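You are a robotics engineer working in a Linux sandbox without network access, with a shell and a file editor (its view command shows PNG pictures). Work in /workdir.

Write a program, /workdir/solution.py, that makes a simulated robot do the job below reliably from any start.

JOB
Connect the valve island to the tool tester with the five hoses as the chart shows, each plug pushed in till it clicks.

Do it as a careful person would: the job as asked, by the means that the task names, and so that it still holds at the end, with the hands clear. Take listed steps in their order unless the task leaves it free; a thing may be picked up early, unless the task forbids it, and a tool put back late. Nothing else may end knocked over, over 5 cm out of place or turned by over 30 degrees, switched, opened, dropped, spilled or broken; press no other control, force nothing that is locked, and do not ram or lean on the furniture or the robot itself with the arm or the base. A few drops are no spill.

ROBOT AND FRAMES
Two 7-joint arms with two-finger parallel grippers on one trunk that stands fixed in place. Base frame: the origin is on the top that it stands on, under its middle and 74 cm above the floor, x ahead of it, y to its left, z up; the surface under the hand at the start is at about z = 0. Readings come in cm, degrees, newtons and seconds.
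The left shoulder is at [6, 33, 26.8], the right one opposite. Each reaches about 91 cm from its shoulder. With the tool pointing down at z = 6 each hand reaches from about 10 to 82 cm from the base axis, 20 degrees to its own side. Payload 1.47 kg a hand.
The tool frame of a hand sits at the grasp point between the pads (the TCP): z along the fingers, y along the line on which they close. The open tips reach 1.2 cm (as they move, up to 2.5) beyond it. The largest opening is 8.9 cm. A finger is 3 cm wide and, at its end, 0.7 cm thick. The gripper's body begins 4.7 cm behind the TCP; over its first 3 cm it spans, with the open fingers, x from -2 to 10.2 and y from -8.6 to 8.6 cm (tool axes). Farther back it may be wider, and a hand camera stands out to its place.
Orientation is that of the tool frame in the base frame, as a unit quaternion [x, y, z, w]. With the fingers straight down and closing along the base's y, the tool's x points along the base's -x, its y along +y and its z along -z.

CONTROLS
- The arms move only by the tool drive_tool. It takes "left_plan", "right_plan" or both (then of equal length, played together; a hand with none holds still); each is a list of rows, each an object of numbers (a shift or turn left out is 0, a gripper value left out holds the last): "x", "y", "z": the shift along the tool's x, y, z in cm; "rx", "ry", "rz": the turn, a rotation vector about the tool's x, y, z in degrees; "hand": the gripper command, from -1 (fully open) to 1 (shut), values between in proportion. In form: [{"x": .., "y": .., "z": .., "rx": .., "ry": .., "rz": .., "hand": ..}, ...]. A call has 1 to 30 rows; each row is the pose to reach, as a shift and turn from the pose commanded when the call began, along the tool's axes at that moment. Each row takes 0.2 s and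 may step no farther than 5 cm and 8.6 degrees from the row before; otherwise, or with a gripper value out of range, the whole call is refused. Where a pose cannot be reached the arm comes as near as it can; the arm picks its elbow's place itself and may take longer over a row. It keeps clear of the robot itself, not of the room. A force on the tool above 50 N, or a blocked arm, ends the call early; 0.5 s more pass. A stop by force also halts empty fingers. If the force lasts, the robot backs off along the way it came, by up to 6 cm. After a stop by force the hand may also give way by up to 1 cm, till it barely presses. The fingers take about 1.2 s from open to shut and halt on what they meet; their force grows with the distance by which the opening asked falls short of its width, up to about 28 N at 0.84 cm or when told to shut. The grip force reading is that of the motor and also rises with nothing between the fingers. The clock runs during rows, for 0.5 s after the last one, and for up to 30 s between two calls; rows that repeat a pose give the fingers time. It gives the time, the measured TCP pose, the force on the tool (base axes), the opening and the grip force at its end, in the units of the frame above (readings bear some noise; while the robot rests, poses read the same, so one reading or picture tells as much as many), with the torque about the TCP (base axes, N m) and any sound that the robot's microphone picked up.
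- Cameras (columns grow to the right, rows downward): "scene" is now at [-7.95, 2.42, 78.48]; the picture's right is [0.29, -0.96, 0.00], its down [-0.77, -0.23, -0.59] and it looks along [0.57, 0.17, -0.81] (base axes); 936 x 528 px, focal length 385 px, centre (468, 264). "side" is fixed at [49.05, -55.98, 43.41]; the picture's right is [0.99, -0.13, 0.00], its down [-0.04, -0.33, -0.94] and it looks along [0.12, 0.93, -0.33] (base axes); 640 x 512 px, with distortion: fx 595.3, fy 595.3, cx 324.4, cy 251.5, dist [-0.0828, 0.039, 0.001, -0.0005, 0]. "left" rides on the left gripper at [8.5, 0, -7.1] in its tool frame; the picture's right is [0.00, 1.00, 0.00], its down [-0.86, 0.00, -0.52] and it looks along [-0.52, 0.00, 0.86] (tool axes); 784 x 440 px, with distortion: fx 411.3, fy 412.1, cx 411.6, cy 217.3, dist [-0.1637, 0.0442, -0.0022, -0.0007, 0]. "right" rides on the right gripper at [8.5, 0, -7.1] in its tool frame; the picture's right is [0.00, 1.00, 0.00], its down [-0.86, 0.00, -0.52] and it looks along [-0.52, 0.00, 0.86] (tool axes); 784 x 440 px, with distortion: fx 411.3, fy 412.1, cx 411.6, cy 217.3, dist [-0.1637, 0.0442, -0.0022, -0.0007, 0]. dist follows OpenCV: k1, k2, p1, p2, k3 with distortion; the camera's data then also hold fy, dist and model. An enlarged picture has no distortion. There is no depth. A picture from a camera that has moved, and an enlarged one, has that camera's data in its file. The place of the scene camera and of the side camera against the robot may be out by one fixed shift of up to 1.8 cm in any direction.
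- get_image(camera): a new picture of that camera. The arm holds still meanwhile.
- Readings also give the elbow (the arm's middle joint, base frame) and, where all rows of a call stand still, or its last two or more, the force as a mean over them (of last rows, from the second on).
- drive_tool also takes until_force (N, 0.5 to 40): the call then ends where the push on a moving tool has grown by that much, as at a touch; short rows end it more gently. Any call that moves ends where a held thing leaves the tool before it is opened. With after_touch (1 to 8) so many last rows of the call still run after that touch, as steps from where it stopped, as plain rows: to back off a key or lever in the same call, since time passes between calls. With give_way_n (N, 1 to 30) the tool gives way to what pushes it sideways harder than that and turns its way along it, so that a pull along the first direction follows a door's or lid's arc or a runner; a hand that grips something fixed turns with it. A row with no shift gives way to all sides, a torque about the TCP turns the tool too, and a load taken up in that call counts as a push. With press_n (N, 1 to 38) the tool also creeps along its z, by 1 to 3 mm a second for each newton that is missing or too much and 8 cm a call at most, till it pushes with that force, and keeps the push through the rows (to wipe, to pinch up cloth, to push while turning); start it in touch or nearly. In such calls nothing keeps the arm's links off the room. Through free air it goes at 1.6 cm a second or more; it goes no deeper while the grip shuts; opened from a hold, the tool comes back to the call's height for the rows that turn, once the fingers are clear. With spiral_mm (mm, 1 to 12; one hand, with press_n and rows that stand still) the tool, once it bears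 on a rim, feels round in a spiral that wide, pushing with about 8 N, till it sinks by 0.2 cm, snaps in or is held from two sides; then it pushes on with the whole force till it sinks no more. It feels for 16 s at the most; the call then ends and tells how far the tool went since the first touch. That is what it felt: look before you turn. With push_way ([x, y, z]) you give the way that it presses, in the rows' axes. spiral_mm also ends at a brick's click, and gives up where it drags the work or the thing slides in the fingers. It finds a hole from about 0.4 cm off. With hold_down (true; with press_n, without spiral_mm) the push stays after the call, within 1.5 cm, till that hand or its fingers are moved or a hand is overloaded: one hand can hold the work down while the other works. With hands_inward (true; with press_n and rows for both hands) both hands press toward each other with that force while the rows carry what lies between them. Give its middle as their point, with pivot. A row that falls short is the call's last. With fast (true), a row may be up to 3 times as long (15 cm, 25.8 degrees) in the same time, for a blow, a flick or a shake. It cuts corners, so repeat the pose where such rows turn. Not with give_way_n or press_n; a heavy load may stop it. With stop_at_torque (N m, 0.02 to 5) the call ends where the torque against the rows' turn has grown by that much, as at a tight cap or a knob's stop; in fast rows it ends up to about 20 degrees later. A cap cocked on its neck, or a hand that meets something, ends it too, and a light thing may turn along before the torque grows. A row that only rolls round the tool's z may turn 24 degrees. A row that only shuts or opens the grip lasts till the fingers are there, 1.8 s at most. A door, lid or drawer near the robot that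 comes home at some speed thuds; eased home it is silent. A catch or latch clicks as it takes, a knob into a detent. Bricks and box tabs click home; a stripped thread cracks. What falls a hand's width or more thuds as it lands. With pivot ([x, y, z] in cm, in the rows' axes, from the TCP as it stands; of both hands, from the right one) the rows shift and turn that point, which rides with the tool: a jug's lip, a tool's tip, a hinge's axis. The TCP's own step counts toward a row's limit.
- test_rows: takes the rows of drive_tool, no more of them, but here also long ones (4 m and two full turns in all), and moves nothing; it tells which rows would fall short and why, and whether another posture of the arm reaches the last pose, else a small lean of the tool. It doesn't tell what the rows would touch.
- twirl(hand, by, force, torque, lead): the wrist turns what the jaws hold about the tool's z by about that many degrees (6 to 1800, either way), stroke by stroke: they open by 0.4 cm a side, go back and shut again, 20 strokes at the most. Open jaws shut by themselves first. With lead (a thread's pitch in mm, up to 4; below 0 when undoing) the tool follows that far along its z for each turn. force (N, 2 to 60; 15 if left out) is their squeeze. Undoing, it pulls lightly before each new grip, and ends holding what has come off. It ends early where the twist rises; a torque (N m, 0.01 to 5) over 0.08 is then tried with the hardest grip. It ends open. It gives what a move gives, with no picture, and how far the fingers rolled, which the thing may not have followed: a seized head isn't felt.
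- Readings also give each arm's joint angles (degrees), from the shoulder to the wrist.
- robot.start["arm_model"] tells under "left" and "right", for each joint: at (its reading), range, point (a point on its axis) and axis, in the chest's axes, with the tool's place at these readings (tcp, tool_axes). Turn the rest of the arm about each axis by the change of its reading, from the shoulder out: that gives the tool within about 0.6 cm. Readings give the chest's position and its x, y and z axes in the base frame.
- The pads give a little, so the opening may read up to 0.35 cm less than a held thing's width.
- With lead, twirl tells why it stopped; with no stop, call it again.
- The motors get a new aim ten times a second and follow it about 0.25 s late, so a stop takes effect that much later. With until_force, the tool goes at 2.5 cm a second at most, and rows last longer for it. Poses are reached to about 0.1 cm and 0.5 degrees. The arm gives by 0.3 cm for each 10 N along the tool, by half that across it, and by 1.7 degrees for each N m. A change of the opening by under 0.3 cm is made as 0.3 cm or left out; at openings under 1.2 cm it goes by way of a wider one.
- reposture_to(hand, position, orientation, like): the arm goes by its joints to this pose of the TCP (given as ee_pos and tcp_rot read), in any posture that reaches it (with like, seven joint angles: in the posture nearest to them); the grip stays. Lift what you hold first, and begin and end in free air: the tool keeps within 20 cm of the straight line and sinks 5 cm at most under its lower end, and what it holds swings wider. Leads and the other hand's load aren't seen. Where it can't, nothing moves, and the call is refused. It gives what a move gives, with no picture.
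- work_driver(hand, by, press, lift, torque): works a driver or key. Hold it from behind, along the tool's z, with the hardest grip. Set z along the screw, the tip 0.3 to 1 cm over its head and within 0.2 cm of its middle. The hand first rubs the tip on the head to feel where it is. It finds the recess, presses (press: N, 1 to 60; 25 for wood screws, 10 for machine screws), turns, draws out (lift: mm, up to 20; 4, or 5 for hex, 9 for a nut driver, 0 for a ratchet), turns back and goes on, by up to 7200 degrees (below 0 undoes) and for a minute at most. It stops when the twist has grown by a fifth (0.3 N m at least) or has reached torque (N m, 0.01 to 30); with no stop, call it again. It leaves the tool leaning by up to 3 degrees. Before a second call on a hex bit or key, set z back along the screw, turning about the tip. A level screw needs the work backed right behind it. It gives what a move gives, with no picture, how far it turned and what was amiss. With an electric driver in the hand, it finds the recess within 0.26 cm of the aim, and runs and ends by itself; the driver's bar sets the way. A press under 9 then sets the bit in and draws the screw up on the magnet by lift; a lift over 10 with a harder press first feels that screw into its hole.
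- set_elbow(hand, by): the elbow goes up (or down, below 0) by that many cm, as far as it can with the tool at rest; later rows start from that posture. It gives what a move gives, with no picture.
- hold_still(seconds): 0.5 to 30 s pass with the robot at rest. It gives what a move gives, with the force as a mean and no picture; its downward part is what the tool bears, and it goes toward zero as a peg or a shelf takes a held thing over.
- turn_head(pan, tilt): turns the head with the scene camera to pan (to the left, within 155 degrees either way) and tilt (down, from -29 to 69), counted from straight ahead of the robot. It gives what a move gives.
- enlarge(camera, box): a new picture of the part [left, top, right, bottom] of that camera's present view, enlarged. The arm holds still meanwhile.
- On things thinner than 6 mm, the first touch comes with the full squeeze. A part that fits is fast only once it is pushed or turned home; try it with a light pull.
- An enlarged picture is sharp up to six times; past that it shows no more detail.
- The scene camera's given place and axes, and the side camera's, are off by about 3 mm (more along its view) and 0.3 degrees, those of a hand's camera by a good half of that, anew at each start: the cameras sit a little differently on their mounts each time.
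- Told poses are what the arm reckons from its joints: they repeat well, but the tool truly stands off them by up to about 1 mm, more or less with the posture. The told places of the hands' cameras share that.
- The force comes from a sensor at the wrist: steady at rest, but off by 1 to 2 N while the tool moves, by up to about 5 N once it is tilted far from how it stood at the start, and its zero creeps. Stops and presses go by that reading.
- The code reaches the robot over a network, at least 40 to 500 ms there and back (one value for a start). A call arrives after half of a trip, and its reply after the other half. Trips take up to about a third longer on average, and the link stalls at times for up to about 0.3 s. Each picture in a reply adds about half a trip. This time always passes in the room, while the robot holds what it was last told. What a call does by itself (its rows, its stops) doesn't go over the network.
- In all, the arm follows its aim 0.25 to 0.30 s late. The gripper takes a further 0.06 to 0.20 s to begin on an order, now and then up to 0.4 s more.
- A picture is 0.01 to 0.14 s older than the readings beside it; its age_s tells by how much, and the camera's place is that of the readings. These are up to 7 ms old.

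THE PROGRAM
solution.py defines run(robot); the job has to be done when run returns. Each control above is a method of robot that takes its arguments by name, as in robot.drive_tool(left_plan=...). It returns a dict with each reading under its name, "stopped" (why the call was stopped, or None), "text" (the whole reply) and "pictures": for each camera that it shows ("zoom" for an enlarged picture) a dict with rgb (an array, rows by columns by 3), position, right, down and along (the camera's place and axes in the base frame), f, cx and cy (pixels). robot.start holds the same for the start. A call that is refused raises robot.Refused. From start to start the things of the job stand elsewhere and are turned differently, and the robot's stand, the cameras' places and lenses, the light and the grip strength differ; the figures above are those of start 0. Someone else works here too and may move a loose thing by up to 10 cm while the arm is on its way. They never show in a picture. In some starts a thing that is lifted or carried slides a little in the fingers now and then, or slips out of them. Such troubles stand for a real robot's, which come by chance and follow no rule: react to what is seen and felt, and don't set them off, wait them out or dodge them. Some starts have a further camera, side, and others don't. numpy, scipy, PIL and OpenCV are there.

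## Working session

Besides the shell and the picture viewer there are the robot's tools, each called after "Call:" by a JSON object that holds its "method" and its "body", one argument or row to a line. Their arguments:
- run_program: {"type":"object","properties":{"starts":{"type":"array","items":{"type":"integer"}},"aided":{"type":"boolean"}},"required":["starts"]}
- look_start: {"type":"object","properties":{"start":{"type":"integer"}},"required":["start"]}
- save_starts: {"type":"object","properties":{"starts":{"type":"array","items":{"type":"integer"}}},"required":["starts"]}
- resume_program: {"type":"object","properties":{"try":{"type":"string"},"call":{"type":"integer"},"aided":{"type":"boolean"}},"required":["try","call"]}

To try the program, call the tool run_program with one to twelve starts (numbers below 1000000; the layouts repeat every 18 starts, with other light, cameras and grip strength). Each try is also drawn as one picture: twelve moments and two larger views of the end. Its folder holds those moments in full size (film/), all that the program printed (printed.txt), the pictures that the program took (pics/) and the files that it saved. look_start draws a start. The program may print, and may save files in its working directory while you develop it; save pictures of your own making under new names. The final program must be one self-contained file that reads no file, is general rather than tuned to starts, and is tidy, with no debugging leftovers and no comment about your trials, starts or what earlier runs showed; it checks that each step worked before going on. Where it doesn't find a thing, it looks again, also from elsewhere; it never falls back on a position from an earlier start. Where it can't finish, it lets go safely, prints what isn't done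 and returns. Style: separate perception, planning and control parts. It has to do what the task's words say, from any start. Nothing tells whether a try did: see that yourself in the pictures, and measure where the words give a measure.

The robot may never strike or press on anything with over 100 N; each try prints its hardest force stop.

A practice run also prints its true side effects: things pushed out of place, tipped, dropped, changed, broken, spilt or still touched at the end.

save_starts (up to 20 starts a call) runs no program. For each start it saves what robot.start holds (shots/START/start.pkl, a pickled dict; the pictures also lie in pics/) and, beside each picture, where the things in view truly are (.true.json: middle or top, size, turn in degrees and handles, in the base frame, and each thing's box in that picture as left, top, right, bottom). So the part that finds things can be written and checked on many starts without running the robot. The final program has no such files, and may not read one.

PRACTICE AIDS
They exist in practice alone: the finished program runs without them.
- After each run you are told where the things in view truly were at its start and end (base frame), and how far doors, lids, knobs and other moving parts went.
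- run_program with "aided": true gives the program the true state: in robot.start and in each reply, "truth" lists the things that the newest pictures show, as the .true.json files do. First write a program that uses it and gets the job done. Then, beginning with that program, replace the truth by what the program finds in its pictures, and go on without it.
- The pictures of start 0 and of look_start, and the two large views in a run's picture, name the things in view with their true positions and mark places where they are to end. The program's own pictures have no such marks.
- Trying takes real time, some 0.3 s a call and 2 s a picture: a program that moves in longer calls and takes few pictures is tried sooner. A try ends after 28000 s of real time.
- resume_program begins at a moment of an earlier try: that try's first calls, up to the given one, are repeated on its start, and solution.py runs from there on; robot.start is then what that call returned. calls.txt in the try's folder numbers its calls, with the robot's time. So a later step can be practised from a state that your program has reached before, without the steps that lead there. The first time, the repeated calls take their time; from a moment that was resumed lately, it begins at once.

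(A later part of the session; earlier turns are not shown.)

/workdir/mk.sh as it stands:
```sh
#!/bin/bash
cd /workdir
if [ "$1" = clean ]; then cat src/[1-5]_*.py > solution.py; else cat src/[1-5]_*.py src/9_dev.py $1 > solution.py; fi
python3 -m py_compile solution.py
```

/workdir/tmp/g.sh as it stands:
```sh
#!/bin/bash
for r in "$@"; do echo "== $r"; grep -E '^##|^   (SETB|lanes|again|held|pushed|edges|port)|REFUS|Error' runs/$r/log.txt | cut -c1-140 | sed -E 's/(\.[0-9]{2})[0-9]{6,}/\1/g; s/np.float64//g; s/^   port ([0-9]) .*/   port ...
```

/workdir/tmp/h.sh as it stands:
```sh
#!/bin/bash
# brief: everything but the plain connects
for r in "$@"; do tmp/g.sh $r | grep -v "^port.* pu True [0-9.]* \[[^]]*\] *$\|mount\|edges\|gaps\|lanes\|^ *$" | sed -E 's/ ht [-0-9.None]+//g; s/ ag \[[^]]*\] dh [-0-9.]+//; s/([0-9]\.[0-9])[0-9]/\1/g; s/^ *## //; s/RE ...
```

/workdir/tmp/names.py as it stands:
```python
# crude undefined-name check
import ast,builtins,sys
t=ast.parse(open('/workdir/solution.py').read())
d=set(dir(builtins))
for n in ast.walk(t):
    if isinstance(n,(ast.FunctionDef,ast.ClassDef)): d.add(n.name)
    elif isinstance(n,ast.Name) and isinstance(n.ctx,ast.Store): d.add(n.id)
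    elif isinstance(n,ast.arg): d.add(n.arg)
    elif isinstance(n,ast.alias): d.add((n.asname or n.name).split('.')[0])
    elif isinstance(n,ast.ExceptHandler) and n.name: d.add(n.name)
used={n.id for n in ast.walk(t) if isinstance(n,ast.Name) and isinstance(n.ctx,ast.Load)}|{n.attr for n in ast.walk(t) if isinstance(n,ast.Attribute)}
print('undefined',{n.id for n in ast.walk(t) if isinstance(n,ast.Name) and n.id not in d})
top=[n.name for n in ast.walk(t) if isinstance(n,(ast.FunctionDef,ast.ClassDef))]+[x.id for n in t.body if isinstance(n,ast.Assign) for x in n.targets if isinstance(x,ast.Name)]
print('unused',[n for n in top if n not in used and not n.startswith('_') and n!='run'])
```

Call:
{"method": "run_program", "body": {
  "starts": [109,110,101,103,106,104,121,102,105,107,111,114]
}}

```text
start 109: the program ran to its end; ended at 754 s after 566 calls; force stops 0; side effects: none; picture: runs/035_start109/film.png
truly, at the start (base frame, cm): blue hose middle [57.1, 19.2, 0.7]; blue hose plug middle [37.1, 8.2, 0.7], turned -60.0 degrees; blue hose plug middle [78.1, 28.4, 0.7], turned -47.0 degrees; green hose middle [43.7, 27.7, 0.6]; green hose plug middle [29.0, 10.2, 0.7], turned 136.0 degrees; green hose plug middle [57.2, 46.2, 0.8], turned 130.0 degrees; red hose middle [66.7, 23.4, 0.4]; red hose plug middle [51.3, 6.6, 0.7], turned 137.0 degrees; red hose plug middle [82.3, 40.1, 0.7], turned 135.0 degrees; yellow hose middle [52.5, 38.0, 0.4]; yellow hose plug middle [35.3, 22.9, 0.7], turned -49.0 degrees; yellow hose plug middle [68.9, 53.8, 0.7], turned -42.0 degrees; black hose middle [62.2, 28.0, 0.4]; black hose plug middle [50.5, 8.7, 0.7], turned 158.0 degrees; black hose plug middle [77.0, 45.3, 0.7], turned 138.0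 degrees; air line chart middle [33.6, 53.9, 16.8], turned 56.0 degrees
truly, at the end (base frame, cm): blue hose middle [53.3, 27.7, 2.8]; blue hose plug middle [36.2, 25.1, 4.2], turned -133.0 degrees; blue hose plug middle [55.0, 43.9, 4.2], turned -110.0 degrees; green hose middle [53.0, 25.7, 3.0]; green hose plug middle [38.7, 27.6, 4.1], turned 56.0 degrees; green hose plug middle [52.4, 41.3, 4.1], turned 54.0 degrees; red hose middle [58.2, 32.9, 2.3]; red hose plug middle [41.3, 30.2, 4.2], turned -127.0 degrees; red hose plug middle [60.1, 49.0, 4.2], turned -130.0 degrees; yellow hose middle [60.2, 34.3, 3.4]; yellow hose plug middle [43.8, 32.7, 4.1], turned -150.0 degrees; yellow hose plug middle [62.6, 51.5, 4.1], turned 49.0 degrees; black hose middle [59.4, 31.9, 2.4]; black hose plug middle [46.4, 35.2, 4.1], turned 55.0 degrees; black hose plug middle [57.6, 46.4, 4.1], turned 64.0 degrees; air line chart middle [33.6, 53.9, 16.8], turned 56.0 degrees
All five hoses are connected as the chart shows.

start 110: the program ran to its end; ended at 996 s after 591 calls; force stops 0; side effects: none; picture: runs/035_start110/film.png
truly, at the start (base frame, cm): blue hose middle [40.0, 24.6, 0.4]; blue hose plug middle [24.0, 8.3, 0.7], turned 135.0 degrees; blue hose plug middle [56.1, 40.8, 0.7], turned 135.0 degrees; green hose middle [42.2, 20.0, 0.4]; green hose plug middle [26.8, 3.1, 0.7], turned -43.0 degrees; green hose plug middle [57.7, 36.7, 0.7], turned 137.0 degrees; red hose middle [63.8, 17.6, 0.4]; red hose plug middle [47.7, 1.5, 0.7], turned 135.0 degrees; red hose plug middle [80.1, 33.7, 0.7], turned 135.0 degrees; yellow hose middle [51.6, 16.2, 0.6]; yellow hose plug middle [35.2, 0.4, 0.7], turned 132.0 degrees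; yellow hose plug middle [66.1, 33.5, 0.7], turned 134.0 degrees; black hose middle [57.5, 20.5, 0.5]; black hose plug middle [43.2, 2.7, 0.7], turned -40.0 degrees; black hose plug middle [73.6, 36.7, 0.7], turned -49.0 degrees; air line chart middle [31.6, 49.0, 16.8], turned 45.0 degrees
truly, at the end (base frame, cm): blue hose middle [49.7, 24.0, 3.3]; blue hose plug middle [32.6, 21.5, 4.2], turned -131.0 degrees; blue hose plug middle [51.4, 40.3, 4.2], turned -128.0 degrees; green hose middle [49.4, 22.3, 2.3]; green hose plug middle [35.2, 24.1, 4.1], turned 56.0 degrees; green hose plug middle [48.9, 37.8, 4.2], turned 59.0 degrees; red hose middle [53.9, 28.5, 2.2]; red hose plug middle [37.7, 26.6, 4.1], turned 52.0 degrees; red hose plug middle [56.5, 45.4, 4.1], turned 64.0 degrees; yellow hose middle [56.5, 30.8, 3.3]; yellow hose plug middle [40.3, 29.2, 4.1], turned 55.0 degrees; yellow hose plug middle [59.1, 48.0, 4.1], turned 60.0 degrees; black hose middle [57.2, 29.7, 2.4]; black hose plug middle [42.8, 31.7, 4.2], turned -134.0 degrees; black hose plug middle [54.0, 42.9, 4.2], turned -129.0 degrees; air line chart middle [31.6, 49.0, 16.8], turned 45.0 degrees
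All five hoses are connected as the chart shows.

start 101: the program ran to its end; ended at 717 s after 526 calls; force stops 0; side effects: none; picture: runs/035_start101/film.png
truly, at the start (base frame, cm): blue hose middle [53.4, 24.9, 0.4]; blue hose plug middle [37.4, 8.5, 0.7], turned 135.0 degrees; blue hose plug middle [69.6, 41.1, 0.7], turned 135.0 degrees; green hose middle [49.0, 35.7, 0.4]; green hose plug middle [34.1, 18.4, 0.7], turned -41.0 degrees; green hose plug middle [64.0, 52.9, 0.7], turned 139.0 degrees; red hose middle [58.9, 15.7, 0.4]; red hose plug middle [43.4, -1.1, 0.7], turned 137.0 degrees; red hose plug middle [74.5, 32.4, 0.7], turned 137.0 degrees; yellow hose middle [57.0, 33.5, 0.4]; yellow hose plug middle [40.2, 18.0, 0.7], turned -48.0 degrees; yellow hose plug middle [74.0, 48.7, 0.7], turned -48.0 degrees; black hose middle [59.4, 21.9, 0.4]; black hose plug middle [43.4, 5.5, 0.7], turned -45.0 degrees; black hose plug middle [75.5, 38.1, 0.7], turned 135.0 degrees; air line chart middle [27.4, 54.5, 16.8], turned 48.0 degrees
truly, at the end (base frame, cm): blue hose middle [53.3, 27.7, 2.9]; blue hose plug middle [36.2, 25.1, 4.2], turned -134.0 degrees; blue hose plug middle [55.0, 43.9, 4.2], turned 32.0 degrees; green hose middle [53.1, 25.8, 3.3]; green hose plug middle [38.7, 27.6, 4.1], turned 51.0 degrees; green hose plug middle [52.5, 41.3, 4.1], turned 94.0 degrees; red hose middle [58.2, 32.8, 2.3]; red hose plug middle [41.3, 30.2, 4.2], turned -128.0 degrees; red hose plug middle [60.1, 48.9, 4.2], turned -129.0 degrees; yellow hose middle [60.2, 34.4, 3.3]; yellow hose plug middle [43.9, 32.7, 4.1], turned -143.0 degrees; yellow hose plug middle [62.6, 51.5, 4.2], turned 47.0 degrees; black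 hose middle [59.4, 31.9, 2.4]; black hose plug middle [46.4, 35.2, 4.2], turned 49.0 degrees; black hose plug middle [57.6, 46.4, 4.1], turned -153.0 degrees; air line chart middle [27.4, 54.5, 16.8], turned 48.0 degrees
All five hoses are connected as the chart shows.

start 103: the program ran to its end; ended at 1070 s after 708 calls; force stops 0; side effects: none; picture: runs/035_start103/film.png
truly, at the start (base frame, cm): blue hose middle [47.5, 30.2, 0.5]; blue hose plug middle [38.8, 9.3, 0.7], turned -15.0 degrees; blue hose plug middle [60.3, 49.0, 0.7], turned -41.0 degrees; green hose middle [46.3, 26.6, 0.4]; green hose plug middle [30.0, 10.9, 0.7], turned 137.0 degrees; green hose plug middle [64.0, 40.9, 0.7], turned 130.0 degrees; red hose middle [63.6, 23.8, 0.4]; red hose plug middle [47.4, 7.8, 0.7], turned 134.0 degrees; red hose plug middle [80.0, 39.8, 0.7], turned 134.0 degrees; yellow hose middle [54.3, 26.7, 0.5]; yellow hose plug middle [34.9, 14.9, 1.2], turned 116.0 degrees; yellow hose plug middle [69.8, 42.9, 0.7], turned 146.0 degrees; black hose middle [61.2, 26.4, 0.4]; black hose plug middle [45.2, 10.2, 0.7], turned -46.0 degrees; black hose plug middle [77.5, 42.5, 0.7], turned 135.0 degrees; air line chart middle [33.6, 55.1, 16.8], turned 56.0 degrees
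truly, at the end (base frame, cm): blue hose middle [52.4, 26.7, 3.0]; blue hose plug middle [36.2, 25.1, 4.1], turned 56.0 degrees; blue hose plug middle [55.0, 43.8, 4.1], turned 98.0 degrees; green hose middle [53.2, 25.8, 3.4]; green hose plug middle [38.7, 27.6, 4.1], turned 55.0 degrees; green hose plug middle [52.4, 41.3, 4.2], turned 59.0 degrees; red hose middle [58.3, 32.9, 2.2]; red hose plug middle [41.3, 30.2, 4.1], turned -124.0 degrees; red hose plug middle [60.1, 49.0, 4.2], turned -130.0 degrees; yellow hose middle [60.2, 34.4, 3.3]; yellow hose plug middle [43.8, 32.7, 4.1], turned -147.0 degrees; yellow hose plug middle [62.6, 51.5, 4.1], turned 48.0 degrees; black hose middle [59.3, 31.9, 2.3]; black hose plug middle [46.4, 35.2, 4.1], turned 74.0 degrees; black hose plug middle [57.5, 46.4, 4.2], turned 52.0 degrees; air line chart middle [33.6, 55.1, 16.8], turned 56.0 degrees
All five hoses are connected as the chart shows.

start 106: the program ran to its end; ended at 778 s after 483 calls; force stops 0; side effects: none; picture: runs/035_start106/film.png
truly, at the start (base frame, cm): blue hose middle [51.9, 31.9, 0.4]; blue hose plug middle [38.0, 13.8, 0.7], turned -39.0 degrees; blue hose plug middle [63.5, 51.4, 0.7], turned -27.0 degrees; green hose middle [53.3, 38.5, 0.7]; green hose plug middle [34.4, 25.5, 0.7], turned 125.0 degrees; green hose plug middle [71.9, 51.9, 0.8], turned 120.0 degrees; red hose middle [61.6, 17.8, 0.4]; red hose plug middle [44.8, 2.3, 0.7], turned 132.0 degrees; red hose plug middle [78.6, 33.1, 0.7], turned 132.0 degrees; yellow hose middle [63.2, 35.4, 0.4]; yellow hose plug middle [46.3, 20.0, 0.7], turned -48.0 degrees; yellow hose plug middle [80.2, 50.7, 0.7], turned -48.0 degrees; black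 hose middle [58.3, 23.1, 0.4]; black hose plug middle [43.0, 6.1, 0.7], turned -42.0 degrees; black hose plug middle [73.6, 40.0, 0.7], turned 138.0 degrees; air line chart middle [27.0, 57.0, 16.8], turned 30.0 degrees
truly, at the end (base frame, cm): blue hose middle [56.1, 30.3, 3.0]; blue hose plug middle [39.7, 28.6, 4.1], turned 57.0 degrees; blue hose plug middle [58.5, 47.4, 4.1], turned 55.0 degrees; green hose middle [56.6, 29.3, 3.2]; green hose plug middle [42.3, 31.1, 4.1], turned 53.0 degrees; green hose plug middle [56.0, 44.9, 4.2], turned 63.0 degrees; red hose middle [61.8, 36.4, 2.1]; red hose plug middle [44.8, 33.7, 4.2], turned 29.0 degrees; red hose plug middle [63.6, 52.5, 4.2], turned -131.0 degrees; yellow hose middle [64.4, 38.8, 2.9]; yellow hose plug middle [47.4, 36.2, 4.2], turned 40.0 degrees; yellow hose plug middle [66.2, 55.0, 4.2], turned -131.0 degrees; black hose middle [64.4, 37.1, 2.1]; black hose plug middle [49.9, 38.8, 4.2], turned -121.0 degrees; black hose plug middle [61.1, 50.0, 4.2], turned -132.0 degrees; air line chart middle [27.0, 57.0, 16.8], turned 30.0 degrees
All five hoses are connected as the chart shows.

start 104: the program ran to its end; ended at 769 s after 526 calls; force stops 0; side effects: none; picture: runs/035_start104/film.png
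truly, at the start (base frame, cm): blue hose middle [56.0, 27.0, 0.4]; blue hose plug middle [39.7, 11.1, 0.7], turned 134.0 degrees; blue hose plug middle [72.5, 42.9, 0.7], turned 134.0 degrees; green hose middle [49.0, 27.8, 0.4]; green hose plug middle [34.0, 10.5, 0.7], turned -41.0 degrees; green hose plug middle [64.0, 45.0, 0.7], turned 139.0 degrees; red hose middle [64.6, 21.1, 0.4]; red hose plug middle [49.0, 4.3, 0.7], turned 137.0 degrees; red hose plug middle [80.2, 37.7, 0.7], turned 137.0 degrees; yellow hose middle [44.1, 31.0, 0.4]; yellow hose plug middle [29.0, 13.9, 0.7], turned -42.0 degrees; yellow hose plug middle [59.4, 48.0, 0.7], turned -42.0 degrees; black hose middle [56.1, 18.3, 0.4]; black hose plug middle [41.1, 1.1, 0.7], turned -41.0 degrees; black hose plug middle [71.4, 35.3, 0.7], turned 139.0 degrees; air line chart middle [31.3, 53.8, 16.8], turned 50.0 degrees
truly, at the end (base frame, cm): blue hose middle [53.3, 27.6, 2.7]; blue hose plug middle [36.2, 25.1, 4.2], turned -132.0 degrees; blue hose plug middle [55.0, 43.9, 4.2], turned -52.0 degrees; green hose middle [54.3, 27.2, 2.9]; green hose plug middle [38.7, 27.6, 4.2], turned -136.0 degrees; green hose plug middle [52.4, 41.3, 4.2], turned 36.0 degrees; red hose middle [58.3, 32.9, 2.3]; red hose plug middle [41.3, 30.2, 4.2], turned 33.0 degrees; red hose plug middle [60.1, 49.0, 4.2], turned -132.0 degrees; yellow hose middle [60.3, 34.4, 3.4]; yellow hose plug middle [43.9, 32.7, 4.1], turned -147.0 degrees; yellow hose plug middle [62.6, 51.5, 4.2], turned 48.0 degrees; black hose middle [59.3, 31.8, 2.4]; black hose plug middle [46.4, 35.2, 4.1], turned 56.0 degrees; black hose plug middle [57.6, 46.4, 4.1], turned 77.0 degrees; air line chart middle [31.3, 53.8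, 16.8], turned 50.0 degrees
All five hoses are connected as the chart shows.

start 121: the program ran to its end; ended at 934 s after 671 calls; force stops 0; side effects: none; picture: runs/035_start121/film.png
truly, at the start (base frame, cm): blue hose middle [47.5, 30.2, 0.5]; blue hose plug middle [38.8, 9.3, 0.7], turned -15.0 degrees; blue hose plug middle [60.3, 49.0, 0.7], turned -41.0 degrees; green hose middle [46.3, 26.6, 0.4]; green hose plug middle [30.0, 10.9, 0.7], turned 137.0 degrees; green hose plug middle [64.0, 40.9, 0.7], turned 130.0 degrees; red hose middle [63.6, 23.8, 0.4]; red hose plug middle [47.4, 7.8, 0.7], turned 134.0 degrees; red hose plug middle [80.0, 39.8, 0.7], turned 134.0 degrees; yellow hose middle [54.3, 26.7, 0.5]; yellow hose plug middle [34.9, 14.9, 1.2], turned 116.0 degrees; yellow hose plug middle [69.8, 42.9, 0.7], turned 146.0 degrees; black hose middle [61.2, 26.4, 0.4]; black hose plug middle [45.2, 10.2, 0.7], turned -46.0 degrees; black hose plug middle [77.5, 42.5, 0.7], turned 135.0 degrees; air line chart middle [33.6, 55.1, 16.8], turned 56.0 degrees
truly, at the end (base frame, cm): blue hose middle [52.4, 26.8, 3.1]; blue hose plug middle [36.2, 25.1, 4.2], turned 46.0 degrees; blue hose plug middle [55.0, 43.9, 4.2], turned -139.0 degrees; green hose middle [53.1, 25.8, 3.4]; green hose plug middle [38.7, 27.6, 4.2], turned 48.0 degrees; green hose plug middle [52.4, 41.3, 4.1], turned 62.0 degrees; red hose middle [58.3, 32.8, 2.3]; red hose plug middle [41.3, 30.2, 4.2], turned -126.0 degrees; red hose plug middle [60.1, 49.0, 4.2], turned -130.0 degrees; yellow hose middle [60.2, 34.4, 3.3]; yellow hose plug middle [43.9, 32.7, 4.1], turned -146.0 degrees; yellow hose plug middle [62.6, 51.5,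 4.1], turned 49.0 degrees; black hose middle [59.3, 31.8, 2.4]; black hose plug middle [46.4, 35.2, 4.1], turned 60.0 degrees; black hose plug middle [57.5, 46.4, 4.1], turned 56.0 degrees; air line chart middle [33.6, 55.1, 16.8], turned 56.0 degrees
All five hoses are connected as the chart shows.

start 102: the program ran to its end; ended at 733 s after 544 calls; force stops 0; side effects: none; picture: runs/035_start102/film.png
truly, at the start (base frame, cm): blue hose middle [53.7, 25.4, 0.4]; blue hose plug middle [37.8, 9.0, 0.7], turned 136.0 degrees; blue hose plug middle [69.7, 41.7, 0.7], turned 136.0 degrees; green hose middle [42.2, 26.1, 0.5]; green hose plug middle [25.4, 10.8, 0.7], turned -56.0 degrees; green hose plug middle [55.6, 44.3, 0.8], turned -9.0 degrees; red hose middle [62.7, 18.6, 0.4]; red hose plug middle [46.1, 2.9, 0.7], turned 133.0 degrees; red hose plug middle [79.4, 34.2, 0.7], turned 133.0 degrees; yellow hose middle [53.4, 36.6, 0.4]; yellow hose plug middle [35.9, 22.3, 0.7], turned 135.0 degrees; yellow hose plug middle [73.0, 48.2, 0.7], turned 117.0 degrees; black hose middle [59.0, 25.6, 0.4]; black hose plug middle [43.4, 8.9, 0.7], turned -43.0 degrees; black hose plug middle [74.7, 42.2, 0.7], turned 137.0 degrees; air line chart middle [30.1, 57.3, 16.8], turned 62.0 degrees
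truly, at the end (base frame, cm): blue hose middle [53.3, 27.6, 3.0]; blue hose plug middle [36.2, 25.1, 4.2], turned -133.0 degrees; blue hose plug middle [55.0, 43.9, 4.2], turned 30.0 degrees; green hose middle [53.0, 25.7, 3.2]; green hose plug middle [38.7, 27.6, 4.1], turned 53.0 degrees; green hose plug middle [52.5, 41.3, 4.1], turned 66.0 degrees; red hose middle [58.2, 32.7, 2.5]; red hose plug middle [41.3, 30.2, 4.2], turned -112.0 degrees; red hose plug middle [60.1, 48.9, 4.2], turned -131.0 degrees; yellow hose middle [60.0, 34.6, 2.2]; yellow hose plug middle [43.9, 32.7, 4.1], turned -151.0 degrees; yellow hose plug middle [62.6, 51.5, 4.2], turned 48.0 degrees; black hose middle [59.4, 31.8, 2.6]; black hose plug middle [46.4, 35.2, 4.1], turned 53.0 degrees; black hose plug middle [57.6, 46.4, 4.1], turned 68.0 degrees; air line chart middle [30.1, 57.3, 16.8], turned 62.0 degrees
All five hoses are connected as the chart shows.

start 105: the program ran to its end; ended at 1006 s after 699 calls; force stops 0; side effects: none; picture: runs/035_start105/film.png
truly, at the start (base frame, cm): blue hose middle [58.4, 29.3, 0.4]; blue hose plug middle [42.3, 13.0, 0.7], turned 136.0 degrees; blue hose plug middle [74.6, 45.4, 0.7], turned 135.0 degrees; green hose middle [50.2, 34.3, 0.4]; green hose plug middle [32.7, 19.9, 0.7], turned -60.0 degrees; green hose plug middle [63.6, 52.4, 0.7], turned -28.0 degrees; red hose middle [55.3, 19.3, 0.5]; red hose plug middle [36.8, 5.9, 0.7], turned 129.0 degrees; red hose plug middle [74.4, 31.7, 0.7], turned 122.0 degrees; yellow hose middle [47.8, 28.2, 0.4]; yellow hose plug middle [29.9, 14.0, 0.7], turned -51.0 degrees; yellow hose plug middle [65.8, 42.4, 0.7], turned -55.0 degrees; black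 hose middle [56.5, 18.0, 0.4]; black hose plug middle [42.6, -0.2, 0.7], turned -42.0 degrees; black hose plug middle [69.6, 36.8, 0.7], turned 145.0 degrees; air line chart middle [37.3, 54.9, 16.8], turned 45.0 degrees
truly, at the end (base frame, cm): blue hose middle [53.3, 27.5, 2.7]; blue hose plug middle [36.2, 25.1, 4.2], turned 22.0 degrees; blue hose plug middle [55.0, 43.8, 4.2], turned -130.0 degrees; green hose middle [53.1, 25.8, 3.2]; green hose plug middle [38.7, 27.6, 4.1], turned 53.0 degrees; green hose plug middle [52.5, 41.3, 4.1], turned 61.0 degrees; red hose middle [57.4, 31.8, 2.9]; red hose plug middle [41.3, 30.1, 4.1], turned -147.0 degrees; red hose plug middle [60.1, 48.9, 4.2], turned 46.0 degrees; yellow hose middle [60.9, 35.3, 3.3]; yellow hose plug middle [43.8, 32.7, 4.2], turned 31.0 degrees; yellow hose plug middle [62.6, 51.5, 4.2], turned -133.0 degrees; black hose middle [60.9, 33.5, 2.1]; black hose plug middle [46.3, 35.2, 4.2], turned -133.0 degrees; black hose plug middle [57.5, 46.4, 4.2], turned -110.0 degrees; air line chart middle [37.3, 54.9, 16.8], turned 45.0 degrees
All five hoses are connected as the chart shows.

start 107: the program ran to its end; ended at 914 s after 560 calls; force stops 0; side effects: none; picture: runs/035_start107/film.png
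truly, at the start (base frame, cm): blue hose middle [47.4, 25.3, 0.6]; blue hose plug middle [35.0, 6.1, 0.7], turned 141.0 degrees; blue hose plug middle [57.1, 45.9, 0.8], turned 134.0 degrees; green hose middle [52.9, 38.0, 0.4]; green hose plug middle [38.8, 20.1, 0.7], turned -39.0 degrees; green hose plug middle [67.2, 55.8, 0.7], turned -37.0 degrees; red hose middle [59.1, 19.6, 0.4]; red hose plug middle [42.8, 3.5, 0.7], turned 134.0 degrees; red hose plug middle [75.5, 35.4, 0.7], turned 134.0 degrees; yellow hose middle [49.5, 28.4, 0.4]; yellow hose plug middle [33.4, 12.2, 0.7], turned -42.0 degrees; yellow hose plug middle [65.8, 44.3, 0.7], turned -43.0 degrees; black hose middle [62.8, 27.8, 0.4]; black hose plug middle [46.6, 11.6, 0.7], turned -45.0 degrees; black hose plug middle [79.2, 43.7, 0.7], turned 135.0 degrees; air line chart middle [34.2, 57.8, 16.8], turned 29.0 degrees
truly, at the end (base frame, cm): blue hose middle [52.4, 26.7, 3.0]; blue hose plug middle [36.2, 25.1, 4.2], turned 47.0 degrees; blue hose plug middle [55.0, 43.8, 4.1], turned 94.0 degrees; green hose middle [53.1, 25.7, 3.3]; green hose plug middle [38.7, 27.6, 4.1], turned 51.0 degrees; green hose plug middle [52.5, 41.3, 4.1], turned 72.0 degrees; red hose middle [58.3, 32.8, 2.3]; red hose plug middle [41.3, 30.2, 4.2], turned -116.0 degrees; red hose plug middle [60.1, 48.9, 4.2], turned -132.0 degrees; yellow hose middle [60.1, 34.3, 3.3]; yellow hose plug middle [43.8, 32.7, 4.2], turned 70.0 degrees; yellow hose plug middle [62.6, 51.5, 4.1], turned 52.0 degrees; black hose middle [59.4, 31.8, 2.3]; black hose plug middle [46.4, 35.2, 4.1], turned 63.0 degrees; black hose plug middle [57.6, 46.4, 4.1], turned 59.0 degrees; air line chart middle [34.2, 57.8,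 16.8], turned 29.0 degrees
All five hoses are connected as the chart shows.

start 111: the program ran to its end; ended at 736 s after 516 calls; force stops 0; side effects: none; picture: runs/035_start111/film.png
truly, at the start (base frame, cm): blue hose middle [59.3, 29.1, 0.4]; blue hose plug middle [43.2, 12.8, 0.7], turned 135.0 degrees; blue hose plug middle [75.4, 45.2, 0.7], turned 135.0 degrees; green hose middle [52.8, 38.2, 0.5]; green hose plug middle [38.0, 21.0, 0.8], turned 166.0 degrees; green hose plug middle [69.6, 53.5, 0.7], turned 131.0 degrees; red hose middle [59.4, 16.5, 0.4]; red hose plug middle [43.0, 0.5, 0.7], turned 133.0 degrees; red hose plug middle [75.7, 32.5, 0.7], turned 135.0 degrees; yellow hose middle [41.9, 29.0, 0.5]; yellow hose plug middle [24.8, 13.8, 0.7], turned -51.0 degrees; yellow hose plug middle [57.3, 45.8, 0.8], turned -15.0 degrees; black hose middle [62.3, 23.5, 0.4]; black hose plug middle [47.2, 6.3, 0.7], turned 140.0 degrees; black hose plug middle [77.6, 40.4, 0.7], turned 139.0 degrees; air line chart middle [35.1, 58.2, 16.8], turned 41.0 degrees
truly, at the end (base frame, cm): blue hose middle [53.2, 27.6, 2.9]; blue hose plug middle [36.2, 25.1, 4.2], turned -133.0 degrees; blue hose plug middle [55.0, 43.9, 4.2], turned -17.0 degrees; green hose middle [53.0, 25.7, 3.1]; green hose plug middle [38.7, 27.6, 4.1], turned 56.0 degrees; green hose plug middle [52.4, 41.3, 4.2], turned 55.0 degrees; red hose middle [58.2, 32.8, 2.4]; red hose plug middle [41.3, 30.2, 4.2], turned -120.0 degrees; red hose plug middle [60.1, 48.9, 4.2], turned -130.0 degrees; yellow hose middle [60.8, 35.4, 2.2]; yellow hose plug middle [43.8, 32.7, 4.2], turned -126.0 degrees; yellow hose plug middle [62.6, 51.5,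 4.2], turned -132.0 degrees; black hose middle [59.4, 31.9, 2.4]; black hose plug middle [46.4, 35.2, 4.1], turned 56.0 degrees; black hose plug middle [57.5, 46.4, 4.2], turned 55.0 degrees; air line chart middle [35.1, 58.2, 16.8], turned 41.0 degrees
All five hoses are connected as the chart shows.

start 114: the program ran to its end; ended at 792 s after 523 calls; force stops 0; side effects: none; picture: runs/035_start114/film.png
truly, at the start (base frame, cm): blue hose middle [59.8, 29.6, 0.4]; blue hose plug middle [43.7, 13.4, 0.7], turned 135.0 degrees; blue hose plug middle [76.0, 45.7, 0.7], turned 135.0 degrees; green hose middle [51.6, 33.8, 0.4]; green hose plug middle [34.2, 18.9, 0.8], turned 166.0 degrees; green hose plug middle [68.2, 49.5, 0.7], turned 134.0 degrees; red hose middle [61.1, 17.4, 0.4]; red hose plug middle [43.9, 2.4, 0.7], turned 131.0 degrees; red hose plug middle [78.4, 32.4, 0.7], turned 131.0 degrees; yellow hose middle [42.2, 25.9, 0.6]; yellow hose plug middle [28.9, 7.3, 0.7], turned 145.0 degrees; yellow hose plug middle [55.9, 44.2, 0.7], turned 142.0 degrees; black hose middle [61.2, 26.4, 0.4]; black hose plug middle [45.2, 10.2, 0.7], turned -46.0 degrees; black hose plug middle [77.5, 42.5, 0.7], turned 135.0 degrees; air line chart middle [32.5, 54.1, 16.8], turned 58.0 degrees
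truly, at the end (base frame, cm): blue hose middle [52.5, 26.8, 3.1]; blue hose plug middle [36.2, 25.1, 4.2], turned 50.0 degrees; blue hose plug middle [55.0, 43.9, 4.2], turned 54.0 degrees; green hose middle [53.1, 25.8, 3.4]; green hose plug middle [38.7, 27.6, 4.1], turned 51.0 degrees; green hose plug middle [52.4, 41.3, 4.2], turned 62.0 degrees; red hose middle [58.2, 32.8, 2.3]; red hose plug middle [41.3, 30.2, 4.2], turned -129.0 degrees; red hose plug middle [60.1, 49.0, 4.2], turned -129.0 degrees; yellow hose middle [60.2, 34.4, 3.3]; yellow hose plug middle [43.8, 32.7, 4.1], turned -152.0 degrees; yellow hose plug middle [62.6, 51.5, 4.2], turned 48.0 degrees; black hose middle [59.4, 31.9, 2.3]; black hose plug middle [46.4, 35.2, 4.1], turned 61.0 degrees; black hose plug middle [57.6, 46.4, 4.1], turned 60.0 degrees; air line chart middle [32.5, 54.1, 16.8], turned 58.0 degrees
All five hoses are connected as the chart shows.
```

```bash
cd /workdir && tmp/h.sh $(cd runs; ls -d 035*) | sed -E 's/pu False -?0.0 \[[^]]*\]/x/g; s/pu True [0-9.]+ \[[^]]*\]/ok/g; s/ h-?[0-9]+//g' | cut -c1-2200
```

```text
== 035_start101;yellow [15.3 55.1] r16.2;blue [20.0 42.4] r12.2;black [26.2 44.6] r12.2;red [30.7 39.9] r12.2;green [11.0 37.4] r2.7;black [25.3 28.5] r19.5;port2 ## red [25.4 43.8] r3.5;!! the fingers read 2.0 cm;red [25.5 49.3] r9.1 shift [3.9 1.2] 9.0;green [10.3 32.8] r11.4;
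== 035_start102;red [30.6 44.7] r12.3;green [11.8 37.0] r13.9 HOIST;blue [20.1 43.0] r12.2;black [23.8 47.] r12.2;yellow [13.6 68.9] r20.3 shift [6.3 -3.] 0.0;yellow [13.8 51.5] r15.5;yellow [11.6 35.2] r26.7;port9 ## yellow [15.9 44.4] r3.5 pu False 0.4 [-0.7 0.0 0.0];reseat 9 0.5 ok;black [22.8 42.6] r-0.3 shift [4. -0.] 0.0;
== 035_start103;red [27.9 49.6] r13.0;black [24.5 49.8] r13.0;yellow [17.8 46.5] r14.7 HOIST;green [13.0 38.4] r12.2;yellow [18.0 42.5] r-0.3 shift [3. 1.] 0.0;blue [15.6 40.9] r11.4;blue [13.6 31.4] r9.9 shift [7. 9.] 0.0;port6 ## blue [19.4 47.0] r3.5 x x pu False 0.1 [-0.7 -0.0 0.0] p;blue [28.9 45.3] r12.2 HOIST;REF;blue [18.8 42.1] r-0.3 shift [6. -0.] 0.0;port3 ## yellow [25.7 46.9] r3.5 pu False 1.0 [-1.6 0.0 -0.0];reseat 3 0.4 ok;green [11.0 26.1] r14.7;
== 035_start104;yellow [10.4 37.7] r9.9;green [15.2 44.4] r15.5;blue [20.2 46.4] r13.1;black [27.3 40.3] r13.1;red [31.1 47.4] r12.2;black [23.6 42.2] r-0.3 shift [4. -0.] 0.0;green [13.6 20.8] r21.1 shift [4. 0.] 0.0;green [15.1 33.2] r8.2 shift [4. 0.] 0.0;yellow [11.5 28.8] r14.7;
== 035_start105;red [22.5 34.6] r6.7 HOIST;red [23.7 20.7] r26.6;yellow [12.4 38.6] r9.8 HOIST;yellow [14.9 21.9] r27.4;blue [20.6 49.1] r12.2;black [30.3 36.6] r9.0;green [12.3 61.4] r24.2 roll6 shift [7.5 -3.] 0.0;green [16.3 44.1] r12.3;green [11.1 26.5] r14.7 HOIST;black [28.6 45.0] r-0.3 shift [0. 7.] 0.0;red [25.4 19.7] r26.6;red [26.3 34.1] r8.2 shift [-8.8 0.] 0.0;black [24.0 45.2] r9.1 shift [3.5 0.9] 1.4;blue [18.1 38.3] r9.1 shift [9.4 4.2] 13.1;yellow [16.5 34.2] r13.1 shift [10. 0.] 0.0;green [17.2 26.4] r17.1;green [11.9 21.9] r14.7;
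== 035_start106;black [25.6 42.9] r10.6;red [30.3 41.5] r10.7;yellow [19. 55.0] r10.6;blue [16.4 44.8] r10.7;green [6.4 42.6] r2.7 roll-16;green [11.0 31.6] r10.7;
== 035_start107;red [27.8 42.5] r12.2;blue [19.4 38.7] r12.2 HOIST;REF;black [24.6 51.0] r12.2;yellow [15.0 36.4] r6.7 HOIST;yellow [15.2 27.2] r22.6;green [13.4 41.1] r2.7 roll-8;black [21.9 42.1] r-0.3 shift [4. -0.] 0.0;blue [19.8 42.4] r-0.3 shift [4. -0.] 0.0;green [10.6 33.5] r12.2;
== 035_start109;green [12.8 38.2] r13.1 HOIST;blue [22.8 42.2] r13.1 HOIST;REF;black [25.6 51.6] r13.1;red [30.8 51.3] r13.1;yellow [12.1 69.1] r20.2 roll11 shift [7.8 -3.] 0.0;!! the fingers read 0.3 cm;yellow [14.1 48.2] r12.2;yellow [11.1 26.4] r14.7 HOIST;black [22.8 42.3] r-0.3 shift [4. -0.] 0.0;yellow [11.3 24.3] r14.7;
== 035_start110;green [14.8 38.6] r20.3;yellow [24.5 37.1] r14.6 HOIST;red [31.4 49.9] r17.8;black [18. 43.1] r8.2;red [28.7 39.6] r-0.3 shift [0. 7.] 0.0;red [28.1 44.3] r9.1 shift [-5.5 -0.8] -14.8;green [24.8 44.1] r21.9 shift [2.2 2.8] 12.4;green [27.4 44.5] r19.5 shift [0.3 0.2] 19.8;yellow [22.8 29.2] r9.9;yellow [22.0 18.1] r25.9;yellow [22.2 27.1] r12.2 shift [-6. 0.] 0.0;blue [10.8 33.2] r13.0;blue [15.9 16.8] r25.9;
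== 035_start111;blue [21.2 49.3] r12.2;black [26.8 51.5] r16.2;red [30.1 40.5] r12.2;green [11.9 42.0] r2.7 roll-16;yellow [11.0 26.3] r32.2;green [14.0 18.1] r34.6;yellow [14.9 46.2] r-0.3 shift [0. 2.] 0.0;green [17.4 20.2] r14.7 HOIST;
== 035_start114;red [29.7 43.2] r13.1;blue [21.1 50.9] r13.0;black [24.3 49.7] r13.0;yellow [13.9 34.4] r11.5;green [14.5 46.4] r17.8;black [23.4 42.2] r-0.3 shift [4. -0.] 0.0;blue [21.4 20.0] r25.8;yellow [12.8 37.0] r8.2 shift [1. -4.] 0.0;green [11.3 21.] r14.7;
== 035_start121;red [27.9 48.8] r12.3;black [24.4 49.1] r12.2;yellow [17.7 46.6] r14.7 HOIST;green [12.8 38.4] r12.2;yellow [17.7 42.6] r-0.3 shift [3. -0.] 0.0;blue [15.5 40.3] r11.4;blue [13.4 31.5] r9.9 shift [7. 9.] 0.0;port6 ## blue [19.1 47.1] r3.5 x x;!! a plug didn't go in;port6 ## blue [14.9 64.1] r3.5 pu False 0.4 [-1.1 -0.0 0.5];blue [31.5 47.7] r12.2 HOIST;REF;blue [17.9 42.0] r-0.3 shift [0. 8.] 0.0;green [10.8 26.2] r14.7;
```

View /workdir/runs/035_start103/film.png

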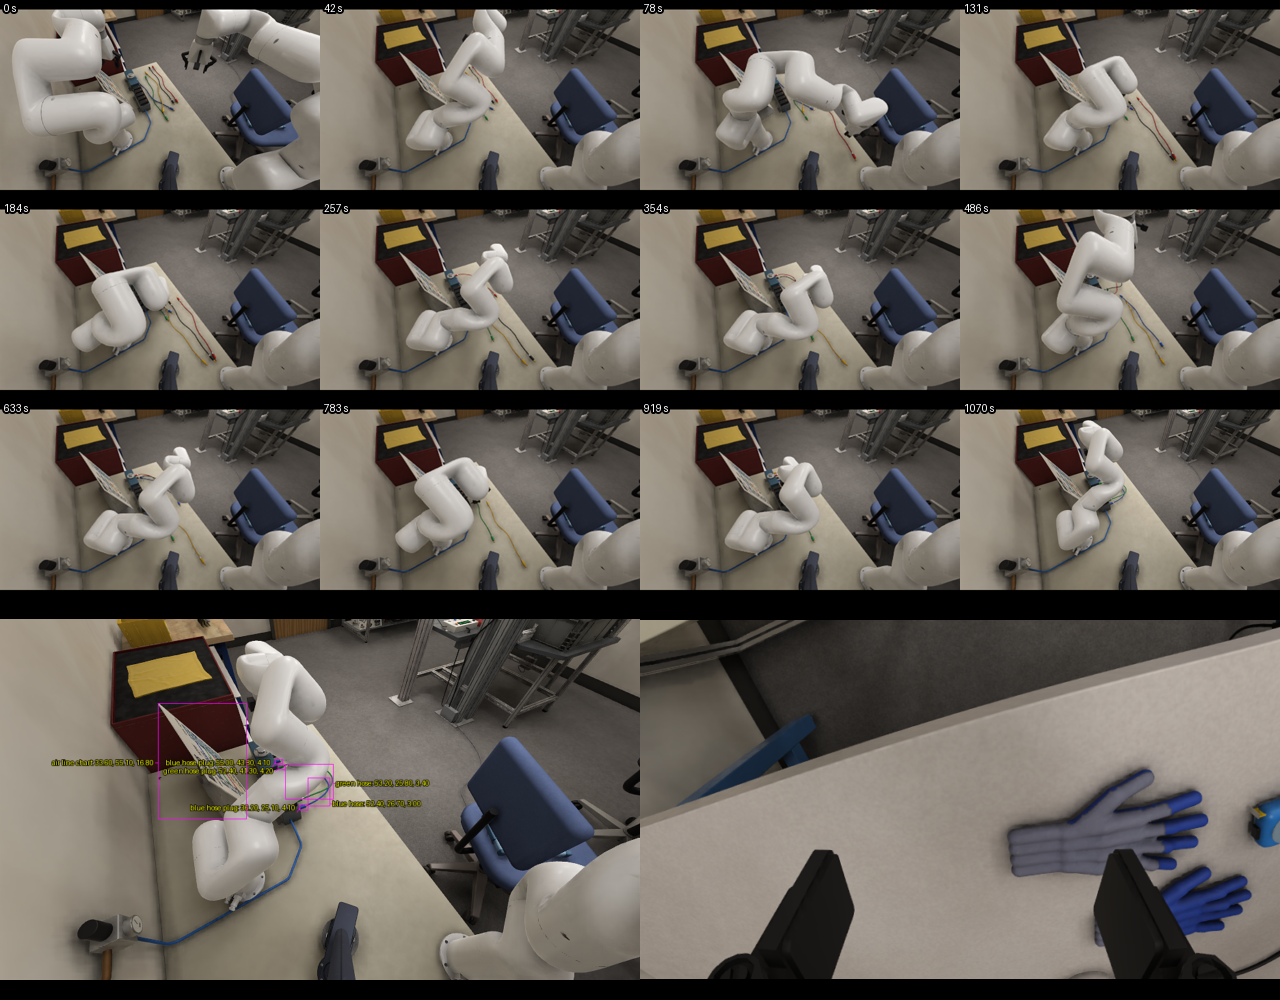

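```bash
cd /workdir && rm -rf src_036 && cp -r src src_036 && ./mk.sh clean && python3 tmp/names.py && awk 'length>120' solution.py | wc -l && grep -n -E "open\(|print\(|imwrite|truth|pickle" solution.py; md5sum solution.py; python3 -c "
import random
random.seed(7)
l=list(range(18)); random.shuffle(l)
print([18*random.randrange(100,55000)+k for k in l], l)"
```

```text
undefined set()
unused []
0
1746:        print("All five hoses are connected as the chart shows.")
1749:        print(f"Not done ({trouble}). Hoses not connected at both ends: {', '.join(left) or 'all'}.")
ec47389b5d99cc89cd3107b192d1431b  solution.py
[108806, 651836, 502587, 71530, 977191, 668832, 147845, 265143, 745717, 741947, 689541, 74780, 682579, 692532, 469745, 60294, 262588, 56746] [14, 2, 9, 16, 7, 6, 11, 3, 13, 5, 15, 8, 1, 0, 17, 12, 4, 10]
```

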